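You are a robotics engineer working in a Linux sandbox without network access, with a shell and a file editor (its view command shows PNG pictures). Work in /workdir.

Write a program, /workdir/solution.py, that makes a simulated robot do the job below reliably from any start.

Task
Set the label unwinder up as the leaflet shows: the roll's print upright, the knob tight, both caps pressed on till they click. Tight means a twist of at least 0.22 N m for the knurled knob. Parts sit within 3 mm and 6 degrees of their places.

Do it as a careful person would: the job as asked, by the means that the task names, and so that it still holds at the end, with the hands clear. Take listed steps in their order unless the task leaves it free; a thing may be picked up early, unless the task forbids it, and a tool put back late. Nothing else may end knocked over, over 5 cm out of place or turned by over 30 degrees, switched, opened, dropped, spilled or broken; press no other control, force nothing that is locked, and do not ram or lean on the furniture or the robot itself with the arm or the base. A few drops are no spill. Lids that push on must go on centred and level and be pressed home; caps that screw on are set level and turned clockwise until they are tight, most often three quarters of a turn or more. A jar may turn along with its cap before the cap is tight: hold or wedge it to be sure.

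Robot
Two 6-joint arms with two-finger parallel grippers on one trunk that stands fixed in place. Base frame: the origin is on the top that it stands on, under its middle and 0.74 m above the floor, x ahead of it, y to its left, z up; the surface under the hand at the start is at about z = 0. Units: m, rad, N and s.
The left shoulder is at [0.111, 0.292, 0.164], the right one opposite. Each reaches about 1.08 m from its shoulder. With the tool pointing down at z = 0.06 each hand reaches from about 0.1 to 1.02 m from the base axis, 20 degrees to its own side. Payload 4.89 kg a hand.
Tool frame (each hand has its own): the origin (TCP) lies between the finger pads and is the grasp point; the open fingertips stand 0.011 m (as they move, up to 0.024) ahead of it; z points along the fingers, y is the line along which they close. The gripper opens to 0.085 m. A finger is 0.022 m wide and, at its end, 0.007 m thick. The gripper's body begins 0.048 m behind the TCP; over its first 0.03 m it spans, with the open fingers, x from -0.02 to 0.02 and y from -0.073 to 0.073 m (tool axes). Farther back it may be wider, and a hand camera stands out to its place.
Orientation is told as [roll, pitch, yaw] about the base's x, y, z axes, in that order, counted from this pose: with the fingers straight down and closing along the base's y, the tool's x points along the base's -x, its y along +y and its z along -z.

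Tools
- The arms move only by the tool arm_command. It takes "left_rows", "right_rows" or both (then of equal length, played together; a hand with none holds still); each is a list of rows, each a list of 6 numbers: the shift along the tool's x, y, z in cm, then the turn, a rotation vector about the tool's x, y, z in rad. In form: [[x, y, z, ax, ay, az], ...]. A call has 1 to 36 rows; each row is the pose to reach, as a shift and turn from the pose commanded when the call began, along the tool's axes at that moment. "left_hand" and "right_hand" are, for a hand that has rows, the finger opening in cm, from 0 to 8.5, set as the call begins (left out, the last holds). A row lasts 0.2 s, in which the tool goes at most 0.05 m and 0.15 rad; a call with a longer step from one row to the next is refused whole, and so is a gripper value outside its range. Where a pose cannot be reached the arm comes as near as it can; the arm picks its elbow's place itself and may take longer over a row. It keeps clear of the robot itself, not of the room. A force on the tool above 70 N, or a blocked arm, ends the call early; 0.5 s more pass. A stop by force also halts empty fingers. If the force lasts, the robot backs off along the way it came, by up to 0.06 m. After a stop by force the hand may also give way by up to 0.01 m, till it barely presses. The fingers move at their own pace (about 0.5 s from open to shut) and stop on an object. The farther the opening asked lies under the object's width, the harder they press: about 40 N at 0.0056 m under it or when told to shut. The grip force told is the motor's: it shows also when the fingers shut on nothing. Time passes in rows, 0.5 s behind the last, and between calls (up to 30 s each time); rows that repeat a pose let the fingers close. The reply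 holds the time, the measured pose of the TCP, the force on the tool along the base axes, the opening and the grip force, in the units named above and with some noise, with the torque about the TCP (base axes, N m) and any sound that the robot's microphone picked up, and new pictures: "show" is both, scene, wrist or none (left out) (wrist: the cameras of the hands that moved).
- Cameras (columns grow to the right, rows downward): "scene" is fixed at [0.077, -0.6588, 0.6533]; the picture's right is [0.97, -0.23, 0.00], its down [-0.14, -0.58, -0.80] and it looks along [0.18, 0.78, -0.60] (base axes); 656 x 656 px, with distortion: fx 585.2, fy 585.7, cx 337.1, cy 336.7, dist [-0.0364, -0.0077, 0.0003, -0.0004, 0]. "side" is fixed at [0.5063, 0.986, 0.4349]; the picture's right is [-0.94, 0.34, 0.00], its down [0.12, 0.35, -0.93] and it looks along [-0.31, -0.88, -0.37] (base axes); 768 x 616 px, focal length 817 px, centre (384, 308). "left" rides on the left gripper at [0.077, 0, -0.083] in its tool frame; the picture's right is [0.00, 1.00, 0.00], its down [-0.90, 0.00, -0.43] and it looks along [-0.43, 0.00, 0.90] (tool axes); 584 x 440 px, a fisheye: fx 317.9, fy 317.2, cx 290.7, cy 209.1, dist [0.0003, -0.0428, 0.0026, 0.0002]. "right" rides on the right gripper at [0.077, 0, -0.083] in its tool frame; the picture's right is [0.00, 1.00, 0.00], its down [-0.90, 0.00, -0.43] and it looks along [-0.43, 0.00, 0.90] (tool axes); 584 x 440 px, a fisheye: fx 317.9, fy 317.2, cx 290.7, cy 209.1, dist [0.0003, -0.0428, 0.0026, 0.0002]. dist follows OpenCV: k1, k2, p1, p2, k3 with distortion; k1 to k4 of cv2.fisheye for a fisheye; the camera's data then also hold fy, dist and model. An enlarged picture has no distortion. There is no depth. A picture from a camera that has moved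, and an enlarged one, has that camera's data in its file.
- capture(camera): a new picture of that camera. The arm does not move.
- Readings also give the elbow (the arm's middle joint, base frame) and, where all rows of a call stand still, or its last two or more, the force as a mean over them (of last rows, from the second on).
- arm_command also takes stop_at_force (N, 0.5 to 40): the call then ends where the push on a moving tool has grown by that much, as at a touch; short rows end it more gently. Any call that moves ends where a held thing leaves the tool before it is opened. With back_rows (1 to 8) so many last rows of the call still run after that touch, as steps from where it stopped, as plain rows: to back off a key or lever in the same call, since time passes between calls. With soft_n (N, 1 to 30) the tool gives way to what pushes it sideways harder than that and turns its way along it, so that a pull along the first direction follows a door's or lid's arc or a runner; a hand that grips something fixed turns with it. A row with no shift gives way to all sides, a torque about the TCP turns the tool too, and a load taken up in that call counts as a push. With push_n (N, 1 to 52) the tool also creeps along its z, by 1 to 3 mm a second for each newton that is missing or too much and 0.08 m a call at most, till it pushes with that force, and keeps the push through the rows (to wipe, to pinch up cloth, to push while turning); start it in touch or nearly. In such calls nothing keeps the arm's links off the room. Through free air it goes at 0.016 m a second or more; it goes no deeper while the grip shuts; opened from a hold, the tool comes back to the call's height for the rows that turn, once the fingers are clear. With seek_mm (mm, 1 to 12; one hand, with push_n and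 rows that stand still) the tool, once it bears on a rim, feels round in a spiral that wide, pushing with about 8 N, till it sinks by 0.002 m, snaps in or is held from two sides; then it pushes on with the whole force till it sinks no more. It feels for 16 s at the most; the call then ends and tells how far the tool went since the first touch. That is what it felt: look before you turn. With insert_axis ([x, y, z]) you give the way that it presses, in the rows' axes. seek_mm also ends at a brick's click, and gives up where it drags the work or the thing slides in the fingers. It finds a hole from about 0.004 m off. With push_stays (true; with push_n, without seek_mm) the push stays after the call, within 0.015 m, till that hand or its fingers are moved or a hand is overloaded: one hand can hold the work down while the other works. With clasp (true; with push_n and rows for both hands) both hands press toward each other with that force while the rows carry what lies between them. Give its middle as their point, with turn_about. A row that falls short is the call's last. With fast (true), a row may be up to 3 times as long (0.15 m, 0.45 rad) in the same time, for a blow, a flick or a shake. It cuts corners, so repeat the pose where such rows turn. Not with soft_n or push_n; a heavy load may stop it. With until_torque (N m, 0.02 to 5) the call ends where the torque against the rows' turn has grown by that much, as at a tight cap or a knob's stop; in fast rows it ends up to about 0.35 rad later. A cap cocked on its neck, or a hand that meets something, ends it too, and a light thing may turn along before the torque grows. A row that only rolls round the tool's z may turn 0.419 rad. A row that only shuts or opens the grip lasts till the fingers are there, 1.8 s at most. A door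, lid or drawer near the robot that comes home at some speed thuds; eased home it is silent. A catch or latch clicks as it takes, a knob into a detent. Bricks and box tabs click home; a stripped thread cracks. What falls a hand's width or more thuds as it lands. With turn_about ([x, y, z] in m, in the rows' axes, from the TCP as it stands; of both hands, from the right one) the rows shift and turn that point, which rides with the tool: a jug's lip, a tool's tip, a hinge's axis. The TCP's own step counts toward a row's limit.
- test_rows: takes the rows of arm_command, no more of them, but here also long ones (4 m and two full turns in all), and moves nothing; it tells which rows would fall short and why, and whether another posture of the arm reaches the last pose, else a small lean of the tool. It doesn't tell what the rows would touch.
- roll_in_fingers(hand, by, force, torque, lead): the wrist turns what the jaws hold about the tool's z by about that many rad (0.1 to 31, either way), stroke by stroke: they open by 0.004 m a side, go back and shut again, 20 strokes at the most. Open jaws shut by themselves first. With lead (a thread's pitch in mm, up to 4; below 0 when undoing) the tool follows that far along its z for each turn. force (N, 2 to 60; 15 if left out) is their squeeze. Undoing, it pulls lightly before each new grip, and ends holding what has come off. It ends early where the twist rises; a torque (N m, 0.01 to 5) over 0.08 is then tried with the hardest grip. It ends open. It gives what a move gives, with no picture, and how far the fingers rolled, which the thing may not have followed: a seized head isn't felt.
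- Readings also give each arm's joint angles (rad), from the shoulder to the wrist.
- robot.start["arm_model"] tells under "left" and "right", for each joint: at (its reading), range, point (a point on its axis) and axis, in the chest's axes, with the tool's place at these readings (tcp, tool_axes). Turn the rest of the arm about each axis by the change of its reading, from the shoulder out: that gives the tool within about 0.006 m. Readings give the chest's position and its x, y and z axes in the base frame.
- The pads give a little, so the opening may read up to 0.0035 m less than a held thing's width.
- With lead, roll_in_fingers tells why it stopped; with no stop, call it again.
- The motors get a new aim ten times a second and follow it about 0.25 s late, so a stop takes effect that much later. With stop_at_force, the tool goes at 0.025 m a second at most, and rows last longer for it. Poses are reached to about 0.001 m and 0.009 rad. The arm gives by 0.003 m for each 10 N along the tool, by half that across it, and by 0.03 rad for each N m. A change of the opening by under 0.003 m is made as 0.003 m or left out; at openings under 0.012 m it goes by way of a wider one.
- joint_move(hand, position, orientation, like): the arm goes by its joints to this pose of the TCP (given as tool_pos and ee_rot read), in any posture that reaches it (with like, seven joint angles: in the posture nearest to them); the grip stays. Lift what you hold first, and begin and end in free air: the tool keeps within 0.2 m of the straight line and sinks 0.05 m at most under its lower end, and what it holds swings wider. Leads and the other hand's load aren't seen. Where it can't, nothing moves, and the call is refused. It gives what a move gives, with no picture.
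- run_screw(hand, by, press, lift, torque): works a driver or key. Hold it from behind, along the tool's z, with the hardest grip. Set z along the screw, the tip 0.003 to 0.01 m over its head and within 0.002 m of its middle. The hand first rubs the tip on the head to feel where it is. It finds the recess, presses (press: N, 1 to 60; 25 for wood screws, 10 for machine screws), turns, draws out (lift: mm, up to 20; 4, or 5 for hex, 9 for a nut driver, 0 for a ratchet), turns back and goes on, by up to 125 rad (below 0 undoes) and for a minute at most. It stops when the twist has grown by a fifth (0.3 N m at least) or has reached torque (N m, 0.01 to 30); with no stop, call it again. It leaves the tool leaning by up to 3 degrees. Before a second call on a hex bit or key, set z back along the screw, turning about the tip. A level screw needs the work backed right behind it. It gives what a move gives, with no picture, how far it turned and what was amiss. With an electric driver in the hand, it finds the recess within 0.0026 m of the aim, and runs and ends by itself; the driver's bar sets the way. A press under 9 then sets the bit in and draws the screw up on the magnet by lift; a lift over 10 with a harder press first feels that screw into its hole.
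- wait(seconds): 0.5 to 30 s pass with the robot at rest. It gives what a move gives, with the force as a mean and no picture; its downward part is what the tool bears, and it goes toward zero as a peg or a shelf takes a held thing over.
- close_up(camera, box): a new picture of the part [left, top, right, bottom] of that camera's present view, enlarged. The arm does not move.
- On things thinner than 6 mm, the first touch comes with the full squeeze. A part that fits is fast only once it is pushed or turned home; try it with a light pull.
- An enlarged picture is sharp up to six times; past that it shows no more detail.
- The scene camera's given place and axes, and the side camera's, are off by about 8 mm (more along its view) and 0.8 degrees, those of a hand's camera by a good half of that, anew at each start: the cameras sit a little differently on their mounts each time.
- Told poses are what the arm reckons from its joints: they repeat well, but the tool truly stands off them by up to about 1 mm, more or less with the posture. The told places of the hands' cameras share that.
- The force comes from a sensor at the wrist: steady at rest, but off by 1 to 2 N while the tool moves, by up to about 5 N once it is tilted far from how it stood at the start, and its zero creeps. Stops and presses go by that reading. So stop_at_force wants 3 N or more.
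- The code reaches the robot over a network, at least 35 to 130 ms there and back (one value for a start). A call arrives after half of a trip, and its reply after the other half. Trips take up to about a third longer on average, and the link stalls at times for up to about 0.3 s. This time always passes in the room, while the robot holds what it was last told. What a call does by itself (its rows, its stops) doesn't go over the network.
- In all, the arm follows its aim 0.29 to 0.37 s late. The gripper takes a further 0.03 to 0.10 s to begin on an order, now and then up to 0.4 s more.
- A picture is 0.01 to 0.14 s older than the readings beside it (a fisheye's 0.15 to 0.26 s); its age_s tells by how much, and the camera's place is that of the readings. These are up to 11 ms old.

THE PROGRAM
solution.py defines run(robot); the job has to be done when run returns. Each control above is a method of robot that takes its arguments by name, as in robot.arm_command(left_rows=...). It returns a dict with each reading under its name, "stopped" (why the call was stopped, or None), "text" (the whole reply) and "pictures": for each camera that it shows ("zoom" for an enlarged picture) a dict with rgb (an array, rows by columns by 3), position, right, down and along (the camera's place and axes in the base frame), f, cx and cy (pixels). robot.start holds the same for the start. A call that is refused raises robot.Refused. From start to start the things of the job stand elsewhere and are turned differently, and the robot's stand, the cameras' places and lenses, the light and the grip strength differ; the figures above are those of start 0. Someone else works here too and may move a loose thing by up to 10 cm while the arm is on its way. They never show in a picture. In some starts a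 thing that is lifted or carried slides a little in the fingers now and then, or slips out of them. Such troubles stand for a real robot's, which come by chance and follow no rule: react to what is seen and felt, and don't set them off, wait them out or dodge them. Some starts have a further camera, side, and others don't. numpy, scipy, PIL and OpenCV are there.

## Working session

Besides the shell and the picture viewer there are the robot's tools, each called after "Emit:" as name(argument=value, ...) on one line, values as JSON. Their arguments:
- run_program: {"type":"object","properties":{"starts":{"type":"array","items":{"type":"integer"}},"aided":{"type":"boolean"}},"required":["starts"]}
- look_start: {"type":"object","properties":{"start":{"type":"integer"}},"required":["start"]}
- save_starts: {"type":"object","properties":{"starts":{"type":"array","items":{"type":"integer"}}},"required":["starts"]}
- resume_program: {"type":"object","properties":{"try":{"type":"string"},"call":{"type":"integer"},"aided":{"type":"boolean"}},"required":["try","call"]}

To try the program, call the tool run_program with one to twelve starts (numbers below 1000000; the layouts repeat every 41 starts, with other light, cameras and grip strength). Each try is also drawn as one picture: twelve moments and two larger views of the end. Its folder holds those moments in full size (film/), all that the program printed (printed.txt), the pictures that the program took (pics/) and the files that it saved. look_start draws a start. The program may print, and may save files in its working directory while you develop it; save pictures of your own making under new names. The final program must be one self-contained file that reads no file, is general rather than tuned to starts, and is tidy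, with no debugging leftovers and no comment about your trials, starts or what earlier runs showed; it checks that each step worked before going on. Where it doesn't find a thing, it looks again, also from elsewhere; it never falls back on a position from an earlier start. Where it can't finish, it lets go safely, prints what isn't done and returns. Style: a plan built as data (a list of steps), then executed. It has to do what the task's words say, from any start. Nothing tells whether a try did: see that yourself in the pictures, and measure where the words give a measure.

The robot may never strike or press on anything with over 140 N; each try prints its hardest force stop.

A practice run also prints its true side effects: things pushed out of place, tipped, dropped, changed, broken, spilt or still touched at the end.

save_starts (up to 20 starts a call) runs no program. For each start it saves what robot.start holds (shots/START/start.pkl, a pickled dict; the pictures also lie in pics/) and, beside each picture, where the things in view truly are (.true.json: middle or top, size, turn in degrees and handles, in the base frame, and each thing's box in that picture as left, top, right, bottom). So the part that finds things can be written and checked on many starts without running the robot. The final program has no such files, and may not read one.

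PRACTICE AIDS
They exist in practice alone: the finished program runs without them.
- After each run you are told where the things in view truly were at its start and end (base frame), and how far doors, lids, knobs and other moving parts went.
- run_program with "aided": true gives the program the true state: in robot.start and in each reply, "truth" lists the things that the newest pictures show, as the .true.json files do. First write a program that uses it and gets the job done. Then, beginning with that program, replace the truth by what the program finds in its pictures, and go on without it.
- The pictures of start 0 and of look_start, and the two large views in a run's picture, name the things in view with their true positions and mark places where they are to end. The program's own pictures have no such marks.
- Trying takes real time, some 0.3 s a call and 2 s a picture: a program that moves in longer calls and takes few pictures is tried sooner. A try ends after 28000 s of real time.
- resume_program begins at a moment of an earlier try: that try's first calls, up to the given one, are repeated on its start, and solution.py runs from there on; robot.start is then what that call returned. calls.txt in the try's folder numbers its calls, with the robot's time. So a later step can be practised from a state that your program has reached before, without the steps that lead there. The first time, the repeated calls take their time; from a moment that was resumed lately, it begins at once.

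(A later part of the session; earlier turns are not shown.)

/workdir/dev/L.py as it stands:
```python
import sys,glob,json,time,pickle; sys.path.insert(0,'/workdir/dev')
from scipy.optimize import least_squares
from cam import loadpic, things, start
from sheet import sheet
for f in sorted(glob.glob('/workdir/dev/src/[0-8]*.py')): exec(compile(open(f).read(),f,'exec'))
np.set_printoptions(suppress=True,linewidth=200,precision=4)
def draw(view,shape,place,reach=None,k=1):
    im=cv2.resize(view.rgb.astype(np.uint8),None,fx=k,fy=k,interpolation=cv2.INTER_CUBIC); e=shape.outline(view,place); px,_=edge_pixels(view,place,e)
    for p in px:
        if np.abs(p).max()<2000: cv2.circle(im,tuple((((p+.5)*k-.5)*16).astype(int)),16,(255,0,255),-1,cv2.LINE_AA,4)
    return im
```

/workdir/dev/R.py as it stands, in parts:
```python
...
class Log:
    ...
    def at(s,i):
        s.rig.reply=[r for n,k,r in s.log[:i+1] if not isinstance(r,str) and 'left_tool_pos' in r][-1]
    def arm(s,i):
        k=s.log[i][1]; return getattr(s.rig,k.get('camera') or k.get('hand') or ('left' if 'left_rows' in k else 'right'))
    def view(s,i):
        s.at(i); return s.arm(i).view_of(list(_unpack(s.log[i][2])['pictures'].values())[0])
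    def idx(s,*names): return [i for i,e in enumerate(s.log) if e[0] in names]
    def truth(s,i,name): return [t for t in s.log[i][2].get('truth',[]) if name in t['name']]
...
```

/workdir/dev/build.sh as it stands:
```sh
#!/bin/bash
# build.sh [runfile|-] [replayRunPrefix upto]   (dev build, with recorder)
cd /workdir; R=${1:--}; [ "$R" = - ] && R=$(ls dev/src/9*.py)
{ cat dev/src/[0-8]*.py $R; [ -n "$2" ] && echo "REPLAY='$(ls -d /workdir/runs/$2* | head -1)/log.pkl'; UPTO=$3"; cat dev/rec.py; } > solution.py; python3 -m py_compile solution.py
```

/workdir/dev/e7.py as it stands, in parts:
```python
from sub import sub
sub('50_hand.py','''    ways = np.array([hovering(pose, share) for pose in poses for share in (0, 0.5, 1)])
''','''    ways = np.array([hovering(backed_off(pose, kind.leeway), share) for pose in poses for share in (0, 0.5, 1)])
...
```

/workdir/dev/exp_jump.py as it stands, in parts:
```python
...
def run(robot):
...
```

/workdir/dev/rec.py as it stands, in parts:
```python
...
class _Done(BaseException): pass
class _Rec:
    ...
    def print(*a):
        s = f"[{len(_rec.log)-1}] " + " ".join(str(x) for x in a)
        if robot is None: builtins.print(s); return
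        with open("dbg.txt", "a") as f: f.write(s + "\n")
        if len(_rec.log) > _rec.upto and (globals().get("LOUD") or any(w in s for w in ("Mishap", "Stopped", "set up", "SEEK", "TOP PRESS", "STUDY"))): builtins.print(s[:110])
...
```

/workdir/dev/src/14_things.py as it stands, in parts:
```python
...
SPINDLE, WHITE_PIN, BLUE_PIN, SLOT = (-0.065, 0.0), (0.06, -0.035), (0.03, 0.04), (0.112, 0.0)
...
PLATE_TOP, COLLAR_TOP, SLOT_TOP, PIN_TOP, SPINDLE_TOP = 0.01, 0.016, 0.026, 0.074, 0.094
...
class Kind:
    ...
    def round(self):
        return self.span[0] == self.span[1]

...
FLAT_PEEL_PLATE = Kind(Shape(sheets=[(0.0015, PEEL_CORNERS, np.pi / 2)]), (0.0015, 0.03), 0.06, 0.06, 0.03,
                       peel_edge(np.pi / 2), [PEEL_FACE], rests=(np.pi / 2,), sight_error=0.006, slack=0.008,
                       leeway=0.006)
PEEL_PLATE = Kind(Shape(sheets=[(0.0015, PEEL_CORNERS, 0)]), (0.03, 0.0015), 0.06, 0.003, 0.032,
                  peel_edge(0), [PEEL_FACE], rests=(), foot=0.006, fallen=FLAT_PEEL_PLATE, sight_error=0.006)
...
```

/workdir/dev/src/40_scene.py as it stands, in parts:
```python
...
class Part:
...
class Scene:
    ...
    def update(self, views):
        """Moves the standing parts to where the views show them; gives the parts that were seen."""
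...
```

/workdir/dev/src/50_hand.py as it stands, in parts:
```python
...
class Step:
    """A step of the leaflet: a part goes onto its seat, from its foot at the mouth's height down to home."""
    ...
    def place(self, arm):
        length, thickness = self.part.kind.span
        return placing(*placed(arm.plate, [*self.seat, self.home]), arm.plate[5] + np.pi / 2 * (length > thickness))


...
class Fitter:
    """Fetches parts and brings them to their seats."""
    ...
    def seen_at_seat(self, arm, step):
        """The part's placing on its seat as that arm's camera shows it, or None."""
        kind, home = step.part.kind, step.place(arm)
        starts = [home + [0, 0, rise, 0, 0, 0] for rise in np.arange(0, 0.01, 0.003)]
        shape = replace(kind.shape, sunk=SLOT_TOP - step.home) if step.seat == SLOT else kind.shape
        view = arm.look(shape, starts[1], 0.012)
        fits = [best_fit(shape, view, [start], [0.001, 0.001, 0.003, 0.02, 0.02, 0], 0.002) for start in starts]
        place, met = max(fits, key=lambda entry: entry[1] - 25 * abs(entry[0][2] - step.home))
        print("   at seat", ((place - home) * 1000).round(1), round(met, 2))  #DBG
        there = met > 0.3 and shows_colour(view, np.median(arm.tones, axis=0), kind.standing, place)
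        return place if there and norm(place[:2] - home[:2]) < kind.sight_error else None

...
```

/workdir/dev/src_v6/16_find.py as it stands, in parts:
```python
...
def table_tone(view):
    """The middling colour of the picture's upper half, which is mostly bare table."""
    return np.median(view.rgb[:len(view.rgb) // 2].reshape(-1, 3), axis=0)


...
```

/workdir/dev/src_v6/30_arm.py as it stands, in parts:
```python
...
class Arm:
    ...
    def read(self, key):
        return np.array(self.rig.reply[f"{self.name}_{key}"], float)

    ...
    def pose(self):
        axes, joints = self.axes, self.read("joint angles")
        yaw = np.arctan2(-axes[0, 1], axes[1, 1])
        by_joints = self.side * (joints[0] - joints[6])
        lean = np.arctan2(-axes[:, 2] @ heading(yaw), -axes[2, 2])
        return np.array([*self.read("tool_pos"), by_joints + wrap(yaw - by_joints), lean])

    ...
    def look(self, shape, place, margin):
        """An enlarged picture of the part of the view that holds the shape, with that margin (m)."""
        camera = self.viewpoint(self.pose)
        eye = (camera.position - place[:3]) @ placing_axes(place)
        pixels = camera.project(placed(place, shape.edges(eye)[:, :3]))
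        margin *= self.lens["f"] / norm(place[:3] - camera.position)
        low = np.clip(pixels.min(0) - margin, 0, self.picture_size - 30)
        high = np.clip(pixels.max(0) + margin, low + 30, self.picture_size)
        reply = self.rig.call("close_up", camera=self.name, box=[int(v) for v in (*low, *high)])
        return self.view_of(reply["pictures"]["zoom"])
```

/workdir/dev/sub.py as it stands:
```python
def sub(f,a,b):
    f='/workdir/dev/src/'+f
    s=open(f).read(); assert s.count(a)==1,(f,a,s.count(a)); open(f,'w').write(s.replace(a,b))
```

```bash
cd /workdir/dev; grep -v traces ../runs/039_start601/dbg.txt | sed -n '/peel plate [lr]/,$p' | cut -c1-130 | head -24; python3 - <<'E'
from R import *
G=Log('039_start601')
ids=[i for i in G.idx('close_up') if 270<i<290]; print(ids)
ims=[]
for i in ids[-2:]:
    v=G.view(i); A=G.arm(i); st=Step(Part('p',PEEL_PLATE),SLOT,SLOT_TOP,PLATE_TOP,None,.9); home=st.place(A)
    im=draw(v,replace(PEEL_PLATE.shape,sunk=0.016),home); ims.append(cv2.resize(im,(480,int(480*im.shape[0]/im.shape[1]))))
    print(A.pose, [np.round(table_tone(G.view(j))) for j in G.idx('capture') if G.arm(j) is A][-3:])
e=cv2.imread('/workdir/runs/039_start605/film.png')[...,::-1]; print(e.shape)
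h=max(i.shape[0] for i in ims)
cv2.imwrite('o.png',np.hstack([np.pad(i,((0,h-i.shape[0]),(0,0),(0,0))) for i in ims])[...,::-1])
E
ls ../runs/039_start605/film | tail -4
```

```text
[262] peel plate right [ 0.4455 -0.1656  0.0619  1.76    0.    ] [0.   0.   1.76]
[264]    measure [ 0.4476 -0.1695  1.7364] 0.7
[267]    measure [ 0.4476 -0.1695  1.7359] 0.96
[268]    closed 0.0029 21.6
[269]    measure [ 0.4476 -0.1695  1.7473] 0.78
[273]    hold [-0.5  0.  -0.1] 0.0 0.6 [0.77 0.75] 
[275]    lower True 0.1 None
[278]    at seat [ -0.   -2.1   2.1 -35.9   6.8   0. ] 0.49
[278] Mishap: the peel plate does not show at its seat.
[281] peel plate right [ 0.3349 -0.0573  0.0659  0.0004  0.    ] [0.     0.     0.0004]
[282]    at seat [ -0.9  -0.8   2.3 -10.9  16.5   0. ] 0.46
[306]    STUDY peel plate 4 [ 0.3348 -0.0567  0.048 ] [0.003  0.014  4.7094] 0.41
[362]    STUDY peel plate 4 [ 0.3361 -0.0553  0.0519] [-0.0426 -0.0216  0.0012] 0.39
[380]    STUDY peel plate 4 [ 0.3362 -0.0571  0.0565] [-0.0192  0.2658  4.7113] 0.35
[427]    STUDY peel plate 4 [ 0.3348 -0.056   0.049 ] [-0.0465 -0.0051  0.003 ] 0.41
[433] Mishap: the peel plate is not to be seen.
[433] Stopped: the peel plate could not be fitted. Not done: peel plate.
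[273, 278, 282]
[ 0.3344 -0.0573  0.15   -0.     -0.003 ] [array([118., 121., 117.], dtype=float32), array([169., 173., 170.], dtype=float32), array([175., 179., 176.], dtype=float32)]
[ 0.335  -0.0575  0.1509  0.     -0.004 ] [array([118., 121., 117.], dtype=float32), array([169., 173., 170.], dtype=float32), array([175., 179., 176.], dtype=float32)]
(1000, 1280, 3)
08_216s.png
09_418s.png
10_494s.png
11_573s.png
```

View /workdir/dev/o.png

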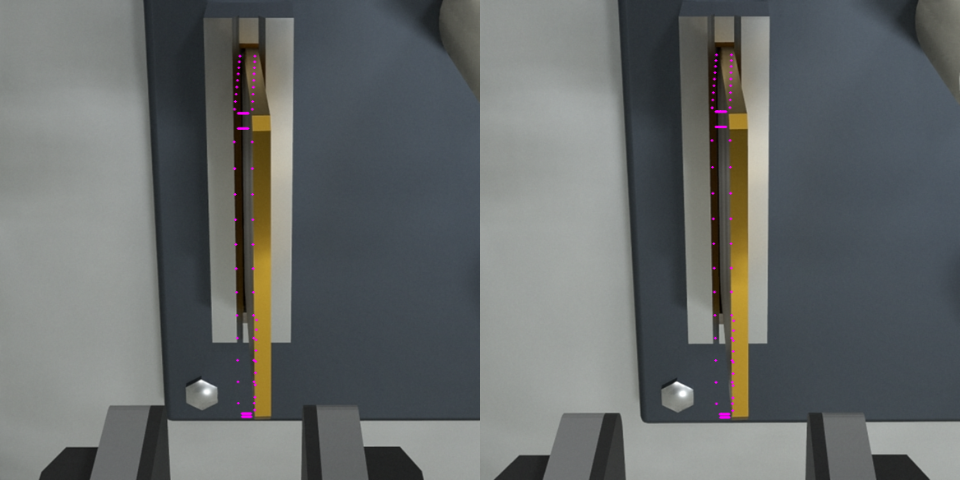

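```bash
cd /workdir/dev; cat > e8.py <<'E'
from sub import sub
sub('50_hand.py','''        starts = [home + [0, 0, rise, 0, 0, 0] for rise in np.arange(0, 0.01, 0.003)]
        shape = replace(kind.shape, sunk=SLOT_TOP - step.home) if step.seat == SLOT else kind.shape
        view = arm.look(shape, starts[1], 0.012)
''','''        shape, sways = kind.shape, [(0, 0)]
        if step.seat == SLOT:       # it hides the foot, and its play lets the top sway to either side
            shape = replace(shape, sunk=SLOT_TOP - step.home)
            sways = np.outer([0, -0.05, 0.05], np.greater(kind.span, min(kind.span)))
        starts = [home + [0, 0, rise, *sway, 0] for sway in sways for rise in np.arange(0, 0.01, 0.003)]
        view = arm.look(shape, starts[1], 0.012)
''')
E
python3 e8.py; cat seats.py
```

```text
import glob,re,sys,numpy as np,collections
D=collections.defaultdict(list)
for f in sorted(sum((glob.glob(f'/workdir/runs/{p}*/dbg.txt') for p in sys.argv[1:]),[])):
    part=None
    for l in open(f):
        m=re.match(r"\[\d+\] ([a-z' ]+?) (left|right) \[",l)
        if m: part=m.group(1)
        if 'at seat' in l:
            v=np.array(re.search(r'seat \[(.*)\]',l).group(1).split(),float); D[part].append((np.hypot(*v[:2]),v[2],float(l.split()[-1])))
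for k,v in D.items():
    v=np.array(v); ok=v[:,2]>.3; print(k,len(v),'bad',(~ok).sum(),'xy max %.1f'%v[ok,0].max(),'z %.1f..%.1f'%(v[ok,1].min(),v[ok,1].max()),'sd %.1f'%v[ok,1].std(),'met min %.2f'%v[ok,2].min())
```

View /workdir/runs/039_start605/film.png

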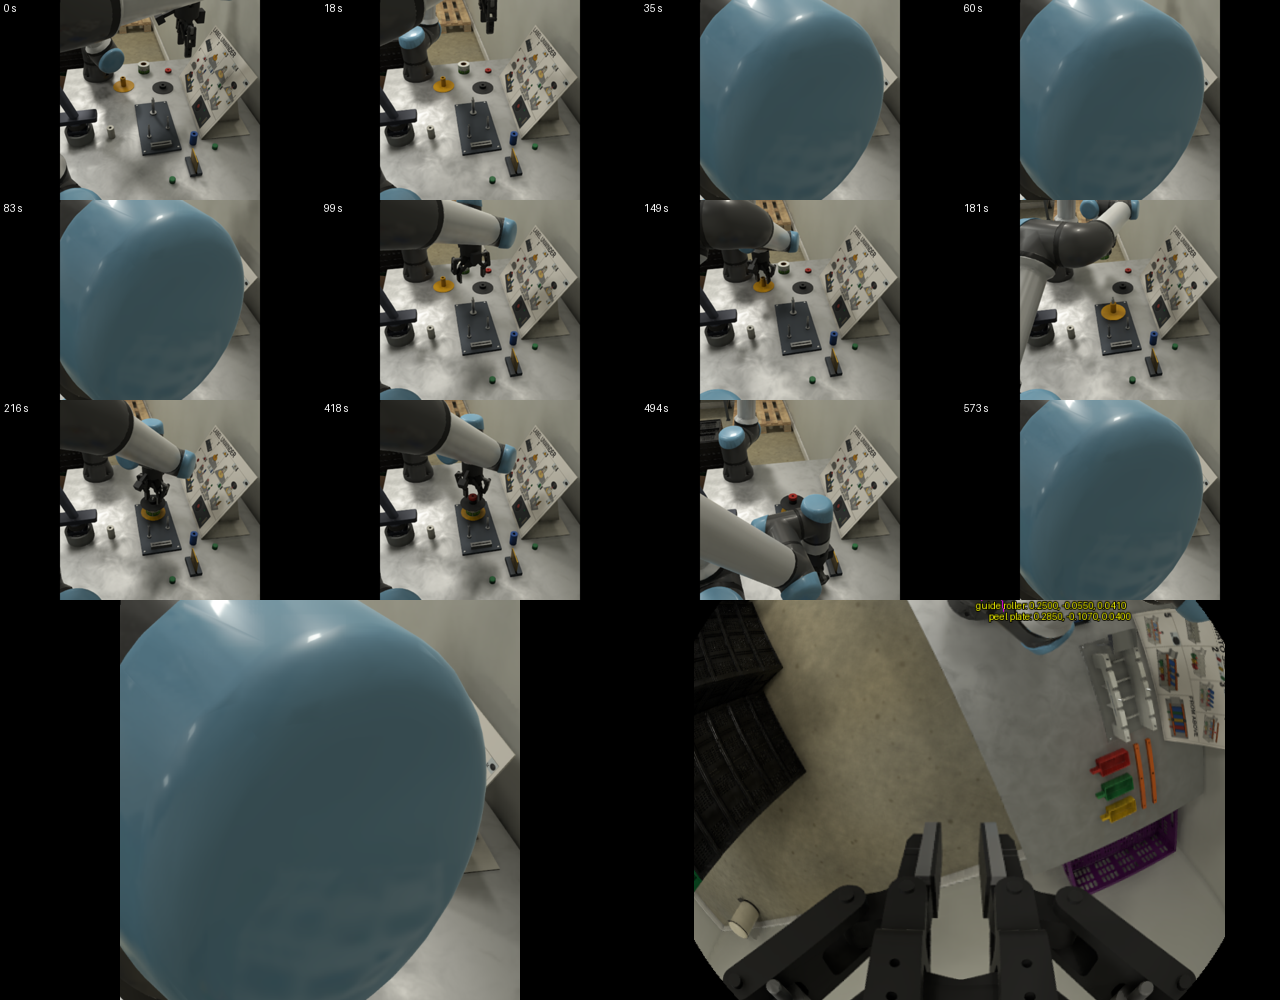

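```bash
cd /workdir/dev; grep -A8 "cap [lr]" ../runs/039_start605/dbg.txt | grep "lower\|at seat"; cat > slot1.py <<'E'
from R import *
import re,sys
from multiprocessing import Pool
import builtins
def one(d):
    out=[]
    try: G=Log(d.split('/')[-1]); lines=open(d+'/dbg.txt').read().splitlines()
    except Exception: return out
    part=None; L=[]
    for l in lines:
        m=re.match(r"\[\d+\] ([a-z' ]+?) (left|right) \[(.*?)\]",l)
        if m: part=m.group(1)
        if 'at seat' in l and part=='peel plate': L.append((int(l[1:l.index(']')]),l))
    caps=G.idx('capture')
    for i,l in L:
        if i>=len(G.log) or G.log[i][0]!='close_up': continue
        v=G.view(i); A=G.arm(i)
        if A.plate is None: continue
        A.tones=[table_tone(G.view(j)) for j in caps if j<i and G.arm(j) is A][:9]; G.at(i)
        A.look=lambda *a:v
        flat=abs(np.sin(A.pose[3]))>.7
        st=Step(Part('p',FLAT_PEEL_PLATE if flat else PEEL_PLATE),SLOT,SLOT_TOP,PLATE_TOP,None,.9)
        got=[]; globals()['print']=lambda *a:got.append(a)
        import L as LL; LL.print=globals()['print']
        r=Fitter.seen_at_seat(None,A,st)
        T=G.truth(i,'peel')
        out.append((d[-12:],i,flat,r is not None,got[-1][1:],l[-5:],T[0]['centre'] if T else None))
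    return out
with Pool(6) as P:
    for o in P.imap(one,sorted(glob.glob('/workdir/runs/03[1-9]*'))):
        for e in o:
            if not e[3] or e[4][1]<.7: builtins.print(*e)
        builtins.print(end='.'*sum(e[3] for e in o))
E
timeout 550 python3 slot1.py 2>&1 | cut -c1-170
```

```text
[210]    lower True -0.2 snap
[213]    at seat [-0.5  0.   1.1  3.1 -1.6  0. ] 0.87
[229]    lower True 0.1 snap
[232]    at seat [-0.3 -0.2  0.7  2.9  0.6  0. ] 0.8
.....031_start131 623 False True (array([-0.3, -0.4,  0.4, -0.3, 13.9,  0. ]), np.float64(0.63))  0.63 [0.336, 0.343, 0.04]
.......034_start136 410 False False (array([-0.4, -0.5,  2.6, -6.9, 10.9,  0. ]), np.float64(0.56))  0.56 [0.277, -0.143, 0.016]
.........035_start139 213 False False (array([ 0.6,  0.4,  0.8, -0.2, 25.7,  0. ]), np.float64(0.46))  0.46 [0.378, -0.026, 0.021]
035_start139 369 True False (array([ 0.3, -1. , -0.4,  7.8, 34.9,  0. ]), np.float64(0.1)) ] 0.1 [0.33, -0.074, 0.04]
..035_start141 175 True False (array([ 0.7, -0.3,  0. ,  8.4, -3.6,  0. ]), np.float64(0.05))  0.05 [0.254, -0.041, 0.024]
035_start141 300 True False (array([ -0.1,   0.6,   0. ,   0.3, -56.8,   0. ]), np.float64(0.21))  0.07 [0.352, -0.025, 0.012]
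.035_start142 138 True False (array([ -0.1,   0.4,   1.7,  -1.7, -41. ,   0. ]), np.float64(0.18))  0.07 [0.352, -0.061, 0.012]
035_start142 359 True False (array([  0.6,  -1.3,  -3.7,   0.9, -34.7,   0. ]), np.float64(0.21))  0.05 [0.152, -0.074, 0.002]
./035_start40 294 True False (array([  0.1,  -0.4,  -0. , -19.6,  -0.7,   0. ]), np.float64(0.07)) ] 0.1 [0.18, -0.04, 0.002]
.036_start138 346 True False (array([  0.3,   1.2,   1.1,   0.1, -63.3,   0. ]), np.float64(0.21))  0.05 [0.296, 0.243, 0.012]
036_start138 425 True False (array([  0. ,   0.4,   1. ,   3.4, -61.9,   0. ]), np.float64(0.1)) ] 0.1 [0.292, 0.244, 0.012]
036_start138 535 True False (array([ -0.2,   0.2,  -2.1,  -1.2, -54.4,   0. ]), np.float64(0.17))  0.07 [0.294, 0.247, 0.012]
036_start138 588 True False (array([ -0.2,   0.4,   1.8,  -6.7, -52.7,   0. ]), np.float64(0.12))  0.17 [0.291, 0.246, 0.012]
036_start138 666 True False (array([  0.2,   0.1,  -2.1,  -3.6, -63. ,   0. ]), np.float64(0.2))  0.12 [0.293, 0.247, 0.012]
036_start138 719 True False (array([ 0.7, -0.5,  0.6,  5.4, -0.5,  0. ]), np.float64(0.12)) ] 0.1 [0.294, 0.245, 0.012]
036_start139 301 False False (array([-0.6,  0.7,  2.5, -0.5, 21.5,  0. ]), np.float64(0.57))  0.57 [0.316, -0.158, 0.002]
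036_start139 346 True False (array([ -0.2,  -0.9,  -2.3,   0.7, -55.6,   0. ]), np.float64(0.2))  0.05 [0.249, -0.065, 0.009]
.036_start140 365 True False (array([ -0.4,   0.5,  -0.6, -11.3,  61.1,   0. ]), np.float64(0.13)) ] 0.1 [0.261, -0.033, 0.011]
036_start140 484 True False (array([-0.3,  0.7, -1. ,  7.2, -2.1,  0. ]), np.float64(0.12))  0.12 [0.261, -0.031, 0.011]
.036_start141 292 False False (array([ 0.3, -0.4,  0.4, 42.6, 22. ,  0. ]), np.float64(0.34))  0.42 [0.266, -0.113, 0.007]
036_start141 413 True False (array([ 0.6,  0.5,  0.1, -1.7, 42.5,  0. ]), np.float64(0.12)) ] 0.1 [0.372, -0.054, 0.009]
.036_start142 367 True False (array([ -0.5,  -1. ,   1.6,  -0. , -66.2,   0. ]), np.float64(0.22))  0.07 [0.207, -0.113, 0.01]
036_start142 458 True False (array([  0.4,  -0.6,   1.7,   0.8, -52.9,   0. ]), np.float64(0.17))  0.07 [0.071, -0.046, 0.002]
./036_start40 271 False False (array([-0.4, -0.2,  0.9,  5. , 13.4,  0. ]), np.float64(0.55))  0.55 [0.372, -0.174, 0.011]
/036_start40 360 True False (array([ -1.5,   0.1,   2.6,  -8.4, -58.9,   0. ]), np.float64(0.14))  0.02 [0.352, -0.108, 0.028]
...............
```

```bash
cd /workdir/dev; ./build.sh -
```

```text
(no output)
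```

Emit:
run_program(starts=[612,613,614,615,616,617,618,619,620,621,622,623])

```text
start 612: the program ran to its end; ended at 577 s after 260 calls; force stops 0; side effects: none; picture: runs/040_start612/film.png
truly, at the start (base frame, m): hub flange middle [0.105, 0.272, 0.025], turned -126.0 degrees; basil label roll middle [0.191, 0.14, 0.023], turned 34.0 degrees; cover flange middle [0.366, 0.311, 0.009], turned -109.0 degrees; guide roller middle [0.566, -0.191, 0.025], turned 25.0 degrees; guide roller middle [0.157, -0.216, 0.025], turned -48.0 degrees; peel plate middle [0.356, -0.204, 0.036], turned -103.0 degrees; knurled knob middle [0.482, 0.195, 0.009], turned -24.0 degrees; retaining cap middle [0.457, 0.0, 0.008], turned 118.0 degrees; retaining cap middle [0.425, -0.237, 0.008], turned -72.0 degrees; leaflet middle [0.624, 0.085, 0.133], turned -90.0 degrees; plate stand middle [0.356, -0.204, 0.008], turned -103.0 degrees; thick roller middle [0.31, -0.342, 0.03], turned -90.0 degrees
truly, at the end (base frame, m): hub flange middle [0.335, 0.121, 0.041], turned -140.0 degrees; basil label roll middle [0.335, 0.121, 0.042], turned 20.0 degrees; cover flange middle [0.335, 0.121, 0.075], turned -109.0 degrees; guide roller middle [0.375, 0.025, 0.041], turned 71.0 degrees; guide roller middle [0.3, -0.006, 0.041], turned -78.0 degrees; peel plate middle [0.335, -0.057, 0.04], turned 0.0 degrees; knurled knob middle [0.335, 0.12, 0.092], turned 0.0 degrees; retaining cap middle [0.3, -0.005, 0.075], turned 58.0 degrees; retaining cap middle [0.375, 0.025, 0.075], turned -57.0 degrees
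[256] The label unwinder is set up.

start 613: the program ran to its end; ended at 572 s after 260 calls; force stops 0; side effects: none; picture: runs/040_start613/film.png
truly, at the start (base frame, m): hub flange middle [0.116, 0.225, 0.025], turned 55.0 degrees; basil label roll middle [0.331, 0.286, 0.023], turned 171.0 degrees; cover flange middle [0.396, 0.166, 0.009], turned 75.0 degrees; guide roller middle [0.182, -0.282, 0.025], turned -175.0 degrees; guide roller middle [0.132, -0.012, 0.025], turned -40.0 degrees; peel plate middle [0.339, -0.252, 0.036], turned -92.0 degrees; knurled knob middle [0.244, 0.406, 0.009], turned 125.0 degrees; retaining cap middle [0.026, -0.161, 0.008], turned 2.0 degrees; retaining cap middle [0.203, -0.195, 0.008], turned -110.0 degrees; leaflet middle [0.571, 0.011, 0.133], turned -90.0 degrees; plate stand middle [0.339, -0.252, 0.008], turned -92.0 degrees
truly, at the end (base frame, m): hub flange middle [0.285, 0.07, 0.041], turned 40.0 degrees; basil label roll middle [0.284, 0.07, 0.042], turned 172.0 degrees; cover flange middle [0.285, 0.07, 0.075], turned 76.0 degrees; guide roller middle [0.325, -0.025, 0.041], turned -160.0 degrees; guide roller middle [0.25, -0.055, 0.041], turned -101.0 degrees; peel plate middle [0.285, -0.107, 0.04], turned 0.0 degrees; knurled knob middle [0.285, 0.07, 0.092], turned 84.0 degrees; retaining cap middle [0.325, -0.025, 0.075], turned 17.0 degrees; retaining cap middle [0.25, -0.055, 0.075], turned -93.0 degrees
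[256] The label unwinder is set up.

start 614: the program ran to its end; ended at 590 s after 274 calls; force stops 0; side effects: none; picture: runs/040_start614/film.png
truly, at the start (base frame, m): hub flange middle [0.16, 0.209, 0.025], turned 153.0 degrees; basil label roll middle [0.339, 0.42, 0.023], turned -114.0 degrees; cover flange middle [0.457, 0.015, 0.009], turned 98.0 degrees; guide roller middle [0.476, -0.302, 0.025], turned 57.0 degrees; guide roller middle [0.421, -0.22, 0.025], turned -145.0 degrees; peel plate middle [0.336, -0.188, 0.036], turned -86.0 degrees; knurled knob middle [0.407, 0.2, 0.009], turned 162.0 degrees; retaining cap middle [0.086, -0.032, 0.008], turned 37.0 degrees; retaining cap middle [0.472, -0.113, 0.008], turned 1.0 degrees; leaflet middle [0.625, 0.03, 0.133], turned -90.0 degrees; plate stand middle [0.336, -0.188, 0.008], turned -86.0 degrees; thick roller middle [0.31, -0.392, 0.03], turned -90.0 degrees; thumb nut middle [0.435, -0.465, 0.009], turned -90.0 degrees; thinnest roller middle [0.31, -0.45, 0.03], turned -90.0 degrees
truly, at the end (base frame, m): hub flange middle [0.335, 0.07, 0.041], turned 138.0 degrees; basil label roll middle [0.335, 0.07, 0.042], turned -118.0 degrees; cover flange middle [0.335, 0.07, 0.075], turned 145.0 degrees; guide roller middle [0.375, -0.024, 0.041], turned 12.0 degrees; guide roller middle [0.301, -0.055, 0.041], turned -88.0 degrees; peel plate middle [0.335, -0.107, 0.04], turned 180.0 degrees; knurled knob middle [0.335, 0.07, 0.092], turned 128.0 degrees; retaining cap middle [0.375, -0.025, 0.075], turned -5.0 degrees; retaining cap middle [0.3, -0.055, 0.075], turned 16.0 degrees
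[270] The label unwinder is set up.

start 615: the program ran to its end; ended at 594 s after 273 calls; force stops 0; side effects: none; picture: runs/040_start615/film.png
truly, at the start (base frame, m): hub flange middle [0.144, 0.11, 0.025], turned -95.0 degrees; basil label roll middle [0.249, 0.262, 0.023], turned 13.0 degrees; cover flange middle [0.459, 0.399, 0.009], turned -129.0 degrees; guide roller middle [0.314, -0.133, 0.025], turned -171.0 degrees; guide roller middle [0.479, 0.079, 0.025], turned 1.0 degrees; peel plate middle [0.424, -0.141, 0.036], turned -77.0 degrees; knurled knob middle [0.298, 0.458, 0.009], turned -140.0 degrees; retaining cap middle [0.199, -0.006, 0.008], turned -132.0 degrees; retaining cap middle [0.5, -0.201, 0.008], turned 179.0 degrees; leaflet middle [0.632, 0.089, 0.133], turned -90.0 degrees; plate stand middle [0.424, -0.141, 0.008], turned -77.0 degrees
truly, at the end (base frame, m): hub flange middle [0.335, 0.12, 0.041], turned -123.0 degrees; basil label roll middle [0.334, 0.12, 0.042], turned -1.0 degrees; cover flange middle [0.335, 0.121, 0.075], turned -129.0 degrees; guide roller middle [0.376, 0.025, 0.041], turned 85.0 degrees; guide roller middle [0.301, -0.005, 0.041], turned 46.0 degrees; peel plate middle [0.335, -0.057, 0.04], turned 180.0 degrees; knurled knob middle [0.335, 0.12, 0.092], turned 178.0 degrees; retaining cap middle [0.3, -0.005, 0.075], turned -131.0 degrees; retaining cap middle [0.375, 0.025, 0.075], turned -106.0 degrees
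[269] The label unwinder is set up.

start 616: the program ran to its end; ended at 664 s after 300 calls; force stops 0; side effects: none; picture: runs/040_start616/film.png
truly, at the start (base frame, m): hub flange middle [0.061, 0.21, 0.025], turned 46.0 degrees; basil label roll middle [0.384, 0.348, 0.023], turned -122.0 degrees; cover flange middle [0.256, 0.334, 0.009], turned -152.0 degrees; guide roller middle [0.227, -0.148, 0.025], turned -160.0 degrees; guide roller middle [0.387, 0.008, 0.025], turned -82.0 degrees; peel plate middle [0.296, -0.136, 0.036], turned -122.0 degrees; knurled knob middle [0.139, 0.092, 0.009], turned 72.0 degrees; retaining cap middle [0.426, -0.235, 0.008], turned 46.0 degrees; retaining cap middle [0.106, -0.047, 0.008], turned -125.0 degrees; leaflet middle [0.566, 0.223, 0.133], turned -86.0 degrees; plate stand middle [0.296, -0.136, 0.008], turned -122.0 degrees
truly, at the end (base frame, m): hub flange middle [0.285, 0.17, 0.041], turned 16.0 degrees; basil label roll middle [0.286, 0.171, 0.042], turned -121.0 degrees; cover flange middle [0.285, 0.17, 0.075], turned -167.0 degrees; guide roller middle [0.325, 0.075, 0.041], turned -166.0 degrees; guide roller middle [0.25, 0.045, 0.041], turned -3.0 degrees; peel plate middle [0.285, -0.007, 0.04], turned -180.0 degrees; knurled knob middle [0.285, 0.17, 0.092], turned 1.0 degrees; retaining cap middle [0.25, 0.045, 0.075], turned 75.0 degrees; retaining cap middle [0.325, 0.075, 0.075], turned -152.0 degrees
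[208]    STUDY blue roller 4 [ 0.2271 -0.0845  0.0251] [0.0019 0.0008 0.0208] 0.73
[284] Mishap: the peel plate does not show at its seat.
[296] The label unwinder is set up.

start 617: the program ran to its end; ended at 586 s after 260 calls; force stops 0; side effects: none; picture: runs/040_start617/film.png
truly, at the start (base frame, m): hub flange middle [0.136, 0.043, 0.025], turned 170.0 degrees; basil label roll middle [0.219, 0.259, 0.023], turned -48.0 degrees; cover flange middle [0.569, 0.384, 0.009], turned -36.0 degrees; guide roller middle [0.283, -0.134, 0.025], turned -5.0 degrees; guide roller middle [0.358, -0.166, 0.025], turned 85.0 degrees; peel plate middle [0.449, -0.189, 0.036], turned -98.0 degrees; knurled knob middle [0.323, 0.326, 0.009], turned -65.0 degrees; retaining cap middle [0.443, -0.068, 0.008], turned 102.0 degrees; retaining cap middle [0.467, 0.02, 0.008], turned -24.0 degrees; leaflet middle [0.609, 0.053, 0.133], turned -88.0 degrees; plate stand middle [0.449, -0.189, 0.008], turned -98.0 degrees; thick roller middle [0.31, -0.342, 0.03], turned -90.0 degrees; thumb nut middle [0.435, -0.415, 0.009], turned -90.0 degrees
truly, at the end (base frame, m): hub flange middle [0.335, 0.119, 0.041], turned 50.0 degrees; basil label roll middle [0.335, 0.12, 0.042], turned -62.0 degrees; cover flange middle [0.336, 0.12, 0.075], turned -81.0 degrees; guide roller middle [0.376, 0.025, 0.041], turned 10.0 degrees; guide roller middle [0.3, -0.005, 0.041], turned 25.0 degrees; peel plate middle [0.335, -0.057, 0.04], turned 180.0 degrees; knurled knob middle [0.335, 0.12, 0.092], turned -125.0 degrees; retaining cap middle [0.3, -0.005, 0.075], turned 58.0 degrees; retaining cap middle [0.375, 0.025, 0.075], turned -24.0 degrees
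[255] The label unwinder is set up.

start 618: the program ran to its end; ended at 593 s after 260 calls; force stops 0; side effects: none; picture: runs/040_start618/film.png
truly, at the start (base frame, m): hub flange middle [0.114, 0.272, 0.025], turned 178.0 degrees; basil label roll middle [0.199, 0.145, 0.023], turned -116.0 degrees; cover flange middle [0.331, 0.222, 0.009], turned -96.0 degrees; guide roller middle [0.272, -0.151, 0.025], turned 51.0 degrees; guide roller middle [0.313, -0.284, 0.025], turned -3.0 degrees; peel plate middle [0.398, -0.215, 0.036], turned -69.0 degrees; knurled knob middle [0.287, 0.421, 0.009], turned -72.0 degrees; retaining cap middle [0.215, -0.258, 0.008], turned -23.0 degrees; retaining cap middle [0.208, -0.106, 0.008], turned -122.0 degrees; leaflet middle [0.611, 0.127, 0.133], turned -93.0 degrees; plate stand middle [0.398, -0.215, 0.008], turned -69.0 degrees
truly, at the end (base frame, m): hub flange middle [0.335, 0.07, 0.041], turned 163.0 degrees; basil label roll middle [0.335, 0.071, 0.042], turned -117.0 degrees; cover flange middle [0.335, 0.07, 0.075], turned -96.0 degrees; guide roller middle [0.375, -0.026, 0.041], turned -69.0 degrees; guide roller middle [0.301, -0.055, 0.041], turned 57.0 degrees; peel plate middle [0.335, -0.107, 0.04], turned 0.0 degrees; knurled knob middle [0.335, 0.07, 0.092], turned -121.0 degrees; retaining cap middle [0.375, -0.025, 0.075], turned 8.0 degrees; retaining cap middle [0.3, -0.055, 0.075], turned -122.0 degrees
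[256] The label unwinder is set up.

start 619: the program ran to its end; ended at 942 s after 368 calls; force stops 0; side effects: none; picture: runs/040_start619/film.png
truly, at the start (base frame, m): hub flange middle [0.205, 0.367, 0.025], turned 165.0 degrees; basil label roll middle [0.185, 0.523, 0.023], turned 22.0 degrees; cover flange middle [0.438, 0.365, 0.009], turned -99.0 degrees; guide roller middle [0.377, -0.059, 0.025], turned 9.0 degrees; guide roller middle [0.203, 0.14, 0.025], turned 90.0 degrees; peel plate middle [0.446, -0.046, 0.036], turned -121.0 degrees; knurled knob middle [0.318, 0.452, 0.009], turned -11.0 degrees; retaining cap middle [0.54, -0.084, 0.008], turned 30.0 degrees; retaining cap middle [0.366, -0.11, 0.008], turned -101.0 degrees; leaflet middle [0.625, 0.239, 0.133], turned -90.0 degrees; plate stand middle [0.446, -0.046, 0.008], turned -121.0 degrees
truly, at the end (base frame, m): hub flange middle [0.335, 0.22, 0.041], turned 99.0 degrees; basil label roll middle [0.335, 0.221, 0.042], turned -176.0 degrees; cover flange middle [0.335, 0.22, 0.075], turned -128.0 degrees; guide roller middle [0.396, -0.092, 0.013], turned 31.0 degrees; guide roller middle [0.3, 0.096, 0.041], turned 45.0 degrees; peel plate middle [0.446, -0.046, 0.036], turned -121.0 degrees; knurled knob middle [0.335, 0.22, 0.092], turned -80.0 degrees; retaining cap middle [0.54, -0.084, 0.008], turned 30.0 degrees; retaining cap middle [0.366, -0.11, 0.008], turned -101.0 degrees
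[192] Mishap: the left arm was stopped on its way: stopped in row 6 (left hand): the held thing left the tool;
[218]    STUDY blue roller 4 [ 0.3955 -0.0917  0.0136] [-0.0002  1.5713  2.1037] 0.68
[218] Mishap: no hand gets at the blue roller.
[242]    STUDY blue roller 4 [ 0.3954 -0.0916  0.0136] [0.0068 1.5699 2.1052] 0.68
[242] Mishap: no hand gets at the blue roller.
[266]    STUDY blue roller 4 [ 0.3955 -0.0915  0.0135] [0.0023 1.571  5.2468] 0.64
[266] Mishap: no hand gets at the blue roller.
[290]    STUDY blue roller 4 [ 0.3956 -0.0916  0.0135] [-0.0017  1.573   2.107 ] 0.62
[290] Mishap: no hand gets at the blue roller.
[314]    STUDY blue roller 4 [ 0.3958 -0.0918  0.0142] [0.0323 1.5709 5.2448] 0.7
[314] Mishap: no hand gets at the blue roller.
[338]    STUDY blue roller 4 [ 0.3954 -0.0917  0.0141] [0.004  1.5714 2.1042] 0.65
[338] Mishap: no hand gets at the blue roller.
[362]    STUDY blue roller 4 [ 0.3956 -0.0918  0.0137] [0.0011 1.5708 5.2472] 0.7
[362] Mishap: no hand gets at the blue roller.
[362] Stopped: the blue roller could not be fitted. Not done: blue roller, white roller's cap, blue roller's c

start 620: the program ran to its end; ended at 590 s after 265 calls; force stops 0; side effects: none; picture: runs/040_start620/film.png
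truly, at the start (base frame, m): hub flange middle [0.085, 0.164, 0.025], turned 69.0 degrees; basil label roll middle [0.469, 0.421, 0.023], turned -81.0 degrees; cover flange middle [0.275, 0.233, 0.009], turned -173.0 degrees; guide roller middle [0.328, -0.202, 0.025], turned 152.0 degrees; guide roller middle [0.204, -0.235, 0.025], turned 76.0 degrees; peel plate middle [0.409, -0.187, 0.036], turned -72.0 degrees; knurled knob middle [0.431, -0.031, 0.009], turned 136.0 degrees; retaining cap middle [0.286, -0.27, 0.008], turned -81.0 degrees; retaining cap middle [0.148, -0.025, 0.008], turned -130.0 degrees; leaflet middle [0.58, 0.123, 0.133], turned -89.0 degrees; plate stand middle [0.409, -0.187, 0.008], turned -72.0 degrees
truly, at the end (base frame, m): hub flange middle [0.285, 0.071, 0.041], turned 55.0 degrees; basil label roll middle [0.285, 0.071, 0.042], turned -95.0 degrees; cover flange middle [0.285, 0.07, 0.075], turned -173.0 degrees; guide roller middle [0.325, -0.025, 0.041], turned 137.0 degrees; guide roller middle [0.25, -0.055, 0.041], turned 46.0 degrees; peel plate middle [0.285, -0.107, 0.04], turned 0.0 degrees; knurled knob middle [0.285, 0.07, 0.092], turned 142.0 degrees; retaining cap middle [0.25, -0.055, 0.075], turned -81.0 degrees; retaining cap middle [0.325, -0.025, 0.075], turned -26.0 degrees
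[261] The label unwinder is set up.

start 621: the program ran to its end; ended at 1024 s after 465 calls; force stops 0; side effects: none; picture: runs/040_start621/film.png
truly, at the start (base frame, m): hub flange middle [0.141, -0.074, 0.025], turned -52.0 degrees; basil label roll middle [0.113, 0.151, 0.023], turned -137.0 degrees; cover flange middle [0.282, 0.227, 0.009], turned -68.0 degrees; guide roller middle [0.395, 0.082, 0.025], turned 151.0 degrees; guide roller middle [0.18, 0.049, 0.025], turned -22.0 degrees; peel plate middle [0.288, -0.193, 0.036], turned -106.0 degrees; knurled knob middle [0.388, 0.227, 0.009], turned -121.0 degrees; retaining cap middle [0.187, -0.196, 0.008], turned -56.0 degrees; retaining cap middle [0.423, -0.062, 0.008], turned 11.0 degrees; leaflet middle [0.565, 0.084, 0.133], turned -86.0 degrees; plate stand middle [0.288, -0.193, 0.008], turned -106.0 degrees
truly, at the end (base frame, m): hub flange middle [0.285, 0.07, 0.041], turned -96.0 degrees; basil label roll middle [0.285, 0.071, 0.042], turned -151.0 degrees; cover flange middle [0.285, 0.07, 0.075], turned -68.0 degrees; guide roller middle [0.324, -0.025, 0.041], turned 120.0 degrees; guide roller middle [0.25, -0.054, 0.041], turned 69.0 degrees; peel plate middle [0.285, -0.107, 0.04], turned 0.0 degrees; knurled knob middle [0.285, 0.07, 0.092], turned 113.0 degrees; retaining cap middle [0.25, -0.055, 0.075], turned -40.0 degrees; retaining cap middle [0.325, -0.025, 0.075], turned -34.0 degrees
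[140] Mishap: the right arm was stopped on its way: stopped in row 7 (right hand): the held thing left the too
[166]    STUDY knob 4 [0.4307 0.2692 0.0094] [0.0002 3.1362 3.1266] 0.77
[209]    STUDY knob 4 [0.2683 0.2212 0.0179] [-0.0145  1.5696  6.0087] 0.66
[220] Mishap: the right arm was stopped on its way: stopped in row 7 (right hand): the held thing left the too
[246]    STUDY knob 4 [0.2803 0.2416 0.0091] [-0.0023  3.1554  2.3385] 0.75
[278]    STUDY knob 4 [0.3642 0.222  0.0093] [-0.011   3.1267  5.9977] 0.76
[321]    STUDY knob 4 [0.2451 0.2287 0.0091] [-0.0218 -0.0126  0.2769] 0.74
[385] Mishap: the blue roller does not show at its seat.
[461] The label unwinder is set up.

start 622: the program ran to its end; ended at 598 s after 261 calls; force stops 0; side effects: none; picture: runs/040_start622/film.png
truly, at the start (base frame, m): hub flange middle [0.142, 0.149, 0.025], turned 124.0 degrees; basil label roll middle [0.465, 0.335, 0.023], turned 92.0 degrees; cover flange middle [0.454, 0.138, 0.009], turned -170.0 degrees; guide roller middle [0.136, 0.039, 0.025], turned 34.0 degrees; guide roller middle [0.081, -0.215, 0.025], turned -108.0 degrees; peel plate middle [0.291, -0.216, 0.036], turned -128.0 degrees; knurled knob middle [0.294, 0.351, 0.009], turned -127.0 degrees; retaining cap middle [0.213, 0.006, 0.008], turned -127.0 degrees; retaining cap middle [0.485, 0.025, 0.008], turned 73.0 degrees; leaflet middle [0.624, 0.085, 0.133], turned -90.0 degrees; plate stand middle [0.291, -0.216, 0.008], turned -128.0 degrees
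truly, at the end (base frame, m): hub flange middle [0.335, 0.119, 0.041], turned 109.0 degrees; basil label roll middle [0.335, 0.119, 0.042], turned 91.0 degrees; cover flange middle [0.336, 0.12, 0.075], turned 58.0 degrees; guide roller middle [0.375, 0.025, 0.041], turned -177.0 degrees; guide roller middle [0.3, -0.005, 0.041], turned 42.0 degrees; peel plate middle [0.335, -0.057, 0.04], turned 0.0 degrees; knurled knob middle [0.335, 0.12, 0.092], turned -179.0 degrees; retaining cap middle [0.3, -0.005, 0.075], turned -142.0 degrees; retaining cap middle [0.375, 0.025, 0.075], turned 43.0 degrees
[257] The label unwinder is set up.

start 623: the program ran to its end; ended at 1384 s after 616 calls; force stops 0; side effects: none; picture: runs/040_start623/film.png
truly, at the start (base frame, m): hub flange middle [0.184, 0.615, 0.025], turned -120.0 degrees; basil label roll middle [0.126, 0.755, 0.023], turned 0.0 degrees; cover flange middle [0.195, 0.426, 0.009], turned 170.0 degrees; guide roller middle [0.115, 0.281, 0.025], turned 150.0 degrees; guide roller middle [0.22, 0.227, 0.025], turned 82.0 degrees; peel plate middle [0.312, 0.183, 0.036], turned -76.0 degrees; knurled knob middle [0.414, 0.794, 0.009], turned 167.0 degrees; retaining cap middle [0.447, 0.429, 0.008], turned 73.0 degrees; retaining cap middle [0.444, 0.301, 0.008], turned 166.0 degrees; thick roller middle [0.31, 0.058, 0.03], turned -90.0 degrees; thinnest roller middle [0.31, 0.0, 0.03], turned -90.0 degrees; thickest roller middle [0.31, -0.058, 0.03], turned -90.0 degrees; thumb nut middle [0.435, -0.015, 0.009], turned -90.0 degrees; roller rack middle [0.31, -0.03, 0.017], turned -90.0 degrees; plate stand middle [0.312, 0.183, 0.008], turned -76.0 degrees; thin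 roller middle [0.31, -0.116, 0.03], turned -90.0 degrees
truly, at the end (base frame, m): 
[109] Mishap: the left arm was stopped on its way: stopped in row 9 (left hand): the held thing left the tool;
[135]    STUDY label roll 4 [0.2826 0.6325 0.0236] [ 0.006  -0.0059 -1.0191] 0.77
[210]    STUDY cover flange 4 [0.199  0.4241 0.0219] [-0.2595  0.3857  5.3438] 0.17
[268]    STUDY cover flange 4 [0.1953 0.4256 0.0017] [-0.0082 -0.0091  5.5033] 0.61
[305]    STUDY cover flange 4 [0.2019 0.4286 0.032 ] [-0.0135  1.2913  4.2387] 0.16
[313]    STUDY cover flange 1 [0.0057 0.3441 0.0349] [-0.0514  1.009   0.8477] 0.15
[364]    STUDY cover flange 4 [0.1956 0.4254 0.0018] [-0.0055 -0.0026  4.9789] 0.56
[374] Mishap: the right arm finds no clear way.
[408]    STUDY cover flange 4 [0.1494 0.1543 0.0016] [ 0.0023 -0.0129  4.7315] 0.67
[559] Mishap: the left arm was stopped on its way: stopped in row 14 (left hand): the held thing left the tool
[589]    STUDY peel plate 4 [0.3672 0.2959 0.0083] [0.0628 1.7142 5.1325] 0.86
[608]    SEEK 0.4 stopped in row 3 (left hand): it sank and bears again, or is held from two sides; the comman
[612] The label unwinder is set up.
```

```bash
cd /workdir/dev; grep -v traces ../runs/040_start616/dbg.txt | tail -14 | cut -c1-120; echo; grep -v traces ../runs/040_start621/dbg.txt | grep -B8 -A10 "does not show" | cut -c1-120; echo;  grep -v traces ../runs/040_start623/dbg.txt | sed -n '/cover flange [lr]/,/knob/p' | cut -c1-120
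```

```text
[274]    closed 0.0029 29.6
[275]    measure [ 0.2966 -0.1365  1.0062] 0.83
[279]    hold [ 0.5  0.  -0.2] 0.0 0.5 [0.78 0.86] 
[281]    lower True -0.1 None
[284]    at seat [-1.  -0.   6.8  3.8 -5.6  0. ] 0.99
[284] Mishap: the peel plate does not show at its seat.
[287] peel plate right [ 0.2855 -0.0067  0.0659  0.0007  0.    ] [0.     0.     0.0007]
[288]    at seat [-1.6  0.1  7.8  5.7 -3.2  0. ] 0.98
[289]    at seat [-1.5  0.1  1.9  4.  19.2  0. ] 0.89
[291]    closed 0.0029 30.1
[292]    measure [ 0.2855 -0.0065  0.0053] 0.65
[293]    lower True -0.0 None
[296]    at seat [-0.7 -0.6  0.9 -2.7 10.2  0. ] 0.86
[296] The label unwinder is set up.

[369] blue roller right [0.3925 0.0817 0.0434 2.8798 0.    ] [0.     0.     2.8798]
[371]    measure [0.3936 0.0821 2.8798] 0.99
[374]    measure [0.3938 0.082  2.8798] 0.91
[375]    closed 0.0251 20.9
[376]    measure [0.3937 0.0817 2.887 ] 0.86
[380]    hold [0.1 0.  0.2] -0.0 0.3 [0.83 0.85] 
[382]    lower True -0.3 None
[385]    at seat [ -0.3   0.4  -3.1  17.  -15.3   0. ] 0.61
[385] Mishap: the blue roller does not show at its seat.
[389] blue roller right [ 0.3236 -0.0252  0.0594 -0.7859  0.    ] [ 0.      0.     -0.7859]
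[390]    at seat [-0.   0.2  0.5  1.4  1.5  0. ] 0.93
[391]    at seat [-0.   0.2  0.6  1.5  1.8  0. ] 0.92
[393]    closed 0.0251 21.7
[394]    measure [ 0.3229 -0.0255 -0.791 ] 0.72
[395]    lower True -0.3 None
[398]    at seat [-0.3 -0.2  0.3  0.7  1.4  0. ] 0.89
[407] white roller's cap left [ 0.1875 -0.197   0.0267 -1.0472  0.    ] [ 0.      0.     -1.0472]
[409]    measure [ 0.188  -0.1962 -1.0472] 0.91
[412]    measure [ 0.1878 -0.196  -1.0472] 0.97

[179] cover flange right [ 0.2015  0.4214  0.0309  2.3562 -0.5   ] [0.     0.     2.3562]
[210]    STUDY cover flange 4 [0.199  0.4241 0.0219] [-0.2595  0.3857  5.3438] 0.17
[268]    STUDY cover flange 4 [0.1953 0.4256 0.0017] [-0.0082 -0.0091  5.5033] 0.61
[271] cover flange right [ 0.1977  0.4219  0.0306  2.1512 -0.3   ] [0.     0.     2.1512]
[272]    measure [0.1952 0.4259 2.1512] 0.57
[305]    STUDY cover flange 4 [0.2019 0.4286 0.032 ] [-0.0135  1.2913  4.2387] 0.16
[313]    STUDY cover flange 1 [0.0057 0.3441 0.0349] [-0.0514  1.009   0.8477] 0.15
[364]    STUDY cover flange 4 [0.1956 0.4254 0.0018] [-0.0055 -0.0026  4.9789] 0.56
[367] cover flange right [ 0.1999  0.4263  0.0306  3.3315 -0.3   ] [ 0.      0.     -2.9517]
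[368]    measure [ 0.1958  0.4255 -2.9517] 0.59
[371]    measure [ 0.1958  0.4253 -2.9517] 0.56
[372]    closed 0.0316 37.9
[373]    measure [0.196  0.4247 3.3317] 0.52
[374] Mishap: the right arm finds no clear way.
[380]    hold [-0.9  0.  -0.2] 12.1 4.1 [0.48 0.56] SLID
[382]    set down [0.15   0.154  0.     0.     0.     5.7596] 0.00025904385036080654
[408]    STUDY cover flange 4 [0.1494 0.1543 0.0016] [ 0.0023 -0.0129  4.7315] 0.67
[416] cover flange left [ 0.1494  0.1543  0.0284 -0.8511  0.    ] [ 0.      0.     -0.8511]
[417]    measure [ 0.149   0.1551 -0.8511] 0.65
[420]    measure [ 0.1492  0.155  -0.8511] 0.44
[421]    closed 0.032 38.3
[422]    measure [ 0.149   0.1542 -0.846 ] 0.51
[426]    hold [ 0.1  0.  -0.2] -0.2 0.1 [0.61 0.51] 
[428]    lower True -0.0 None
[431]    at seat [ -0.1   0.3   0.5  -1.4 -12.8   0. ] 0.45
[434] knob left [0.411  0.7918 0.0258 1.0472 0.    ] [0.     0.     1.0472]
```

```bash
cd /workdir/dev; cat > scenes.py <<'E'
import sys,glob,pickle,io,contextlib
from multiprocessing import Pool
sys.path.insert(0,'/workdir')
def one(d):
    import solution as s
    got={}
    def grab(fitter,step):
        sc=fitter.scene
        got.update(start=s._rec.log[0][2],plate=sc.plate,leaflet=sc.room.leaflet,parts=[p.place for p in sc.parts]); raise s._Done()
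    s.carry_out=grab
    with contextlib.redirect_stdout(io.StringIO()): s.run(None,d+'/log.pkl',None)
    return got
if __name__=='__main__':
    with Pool(6) as P: R=P.map(one,sorted(glob.glob('/workdir/runs/039*')+glob.glob('/workdir/runs/040*')))
    pickle.dump([r for r in R if r],open('scenes.pkl','wb')); print(sum(map(bool,R)))
E
nproc; timeout 570 python3 scenes.py
```

```text
2
24
```

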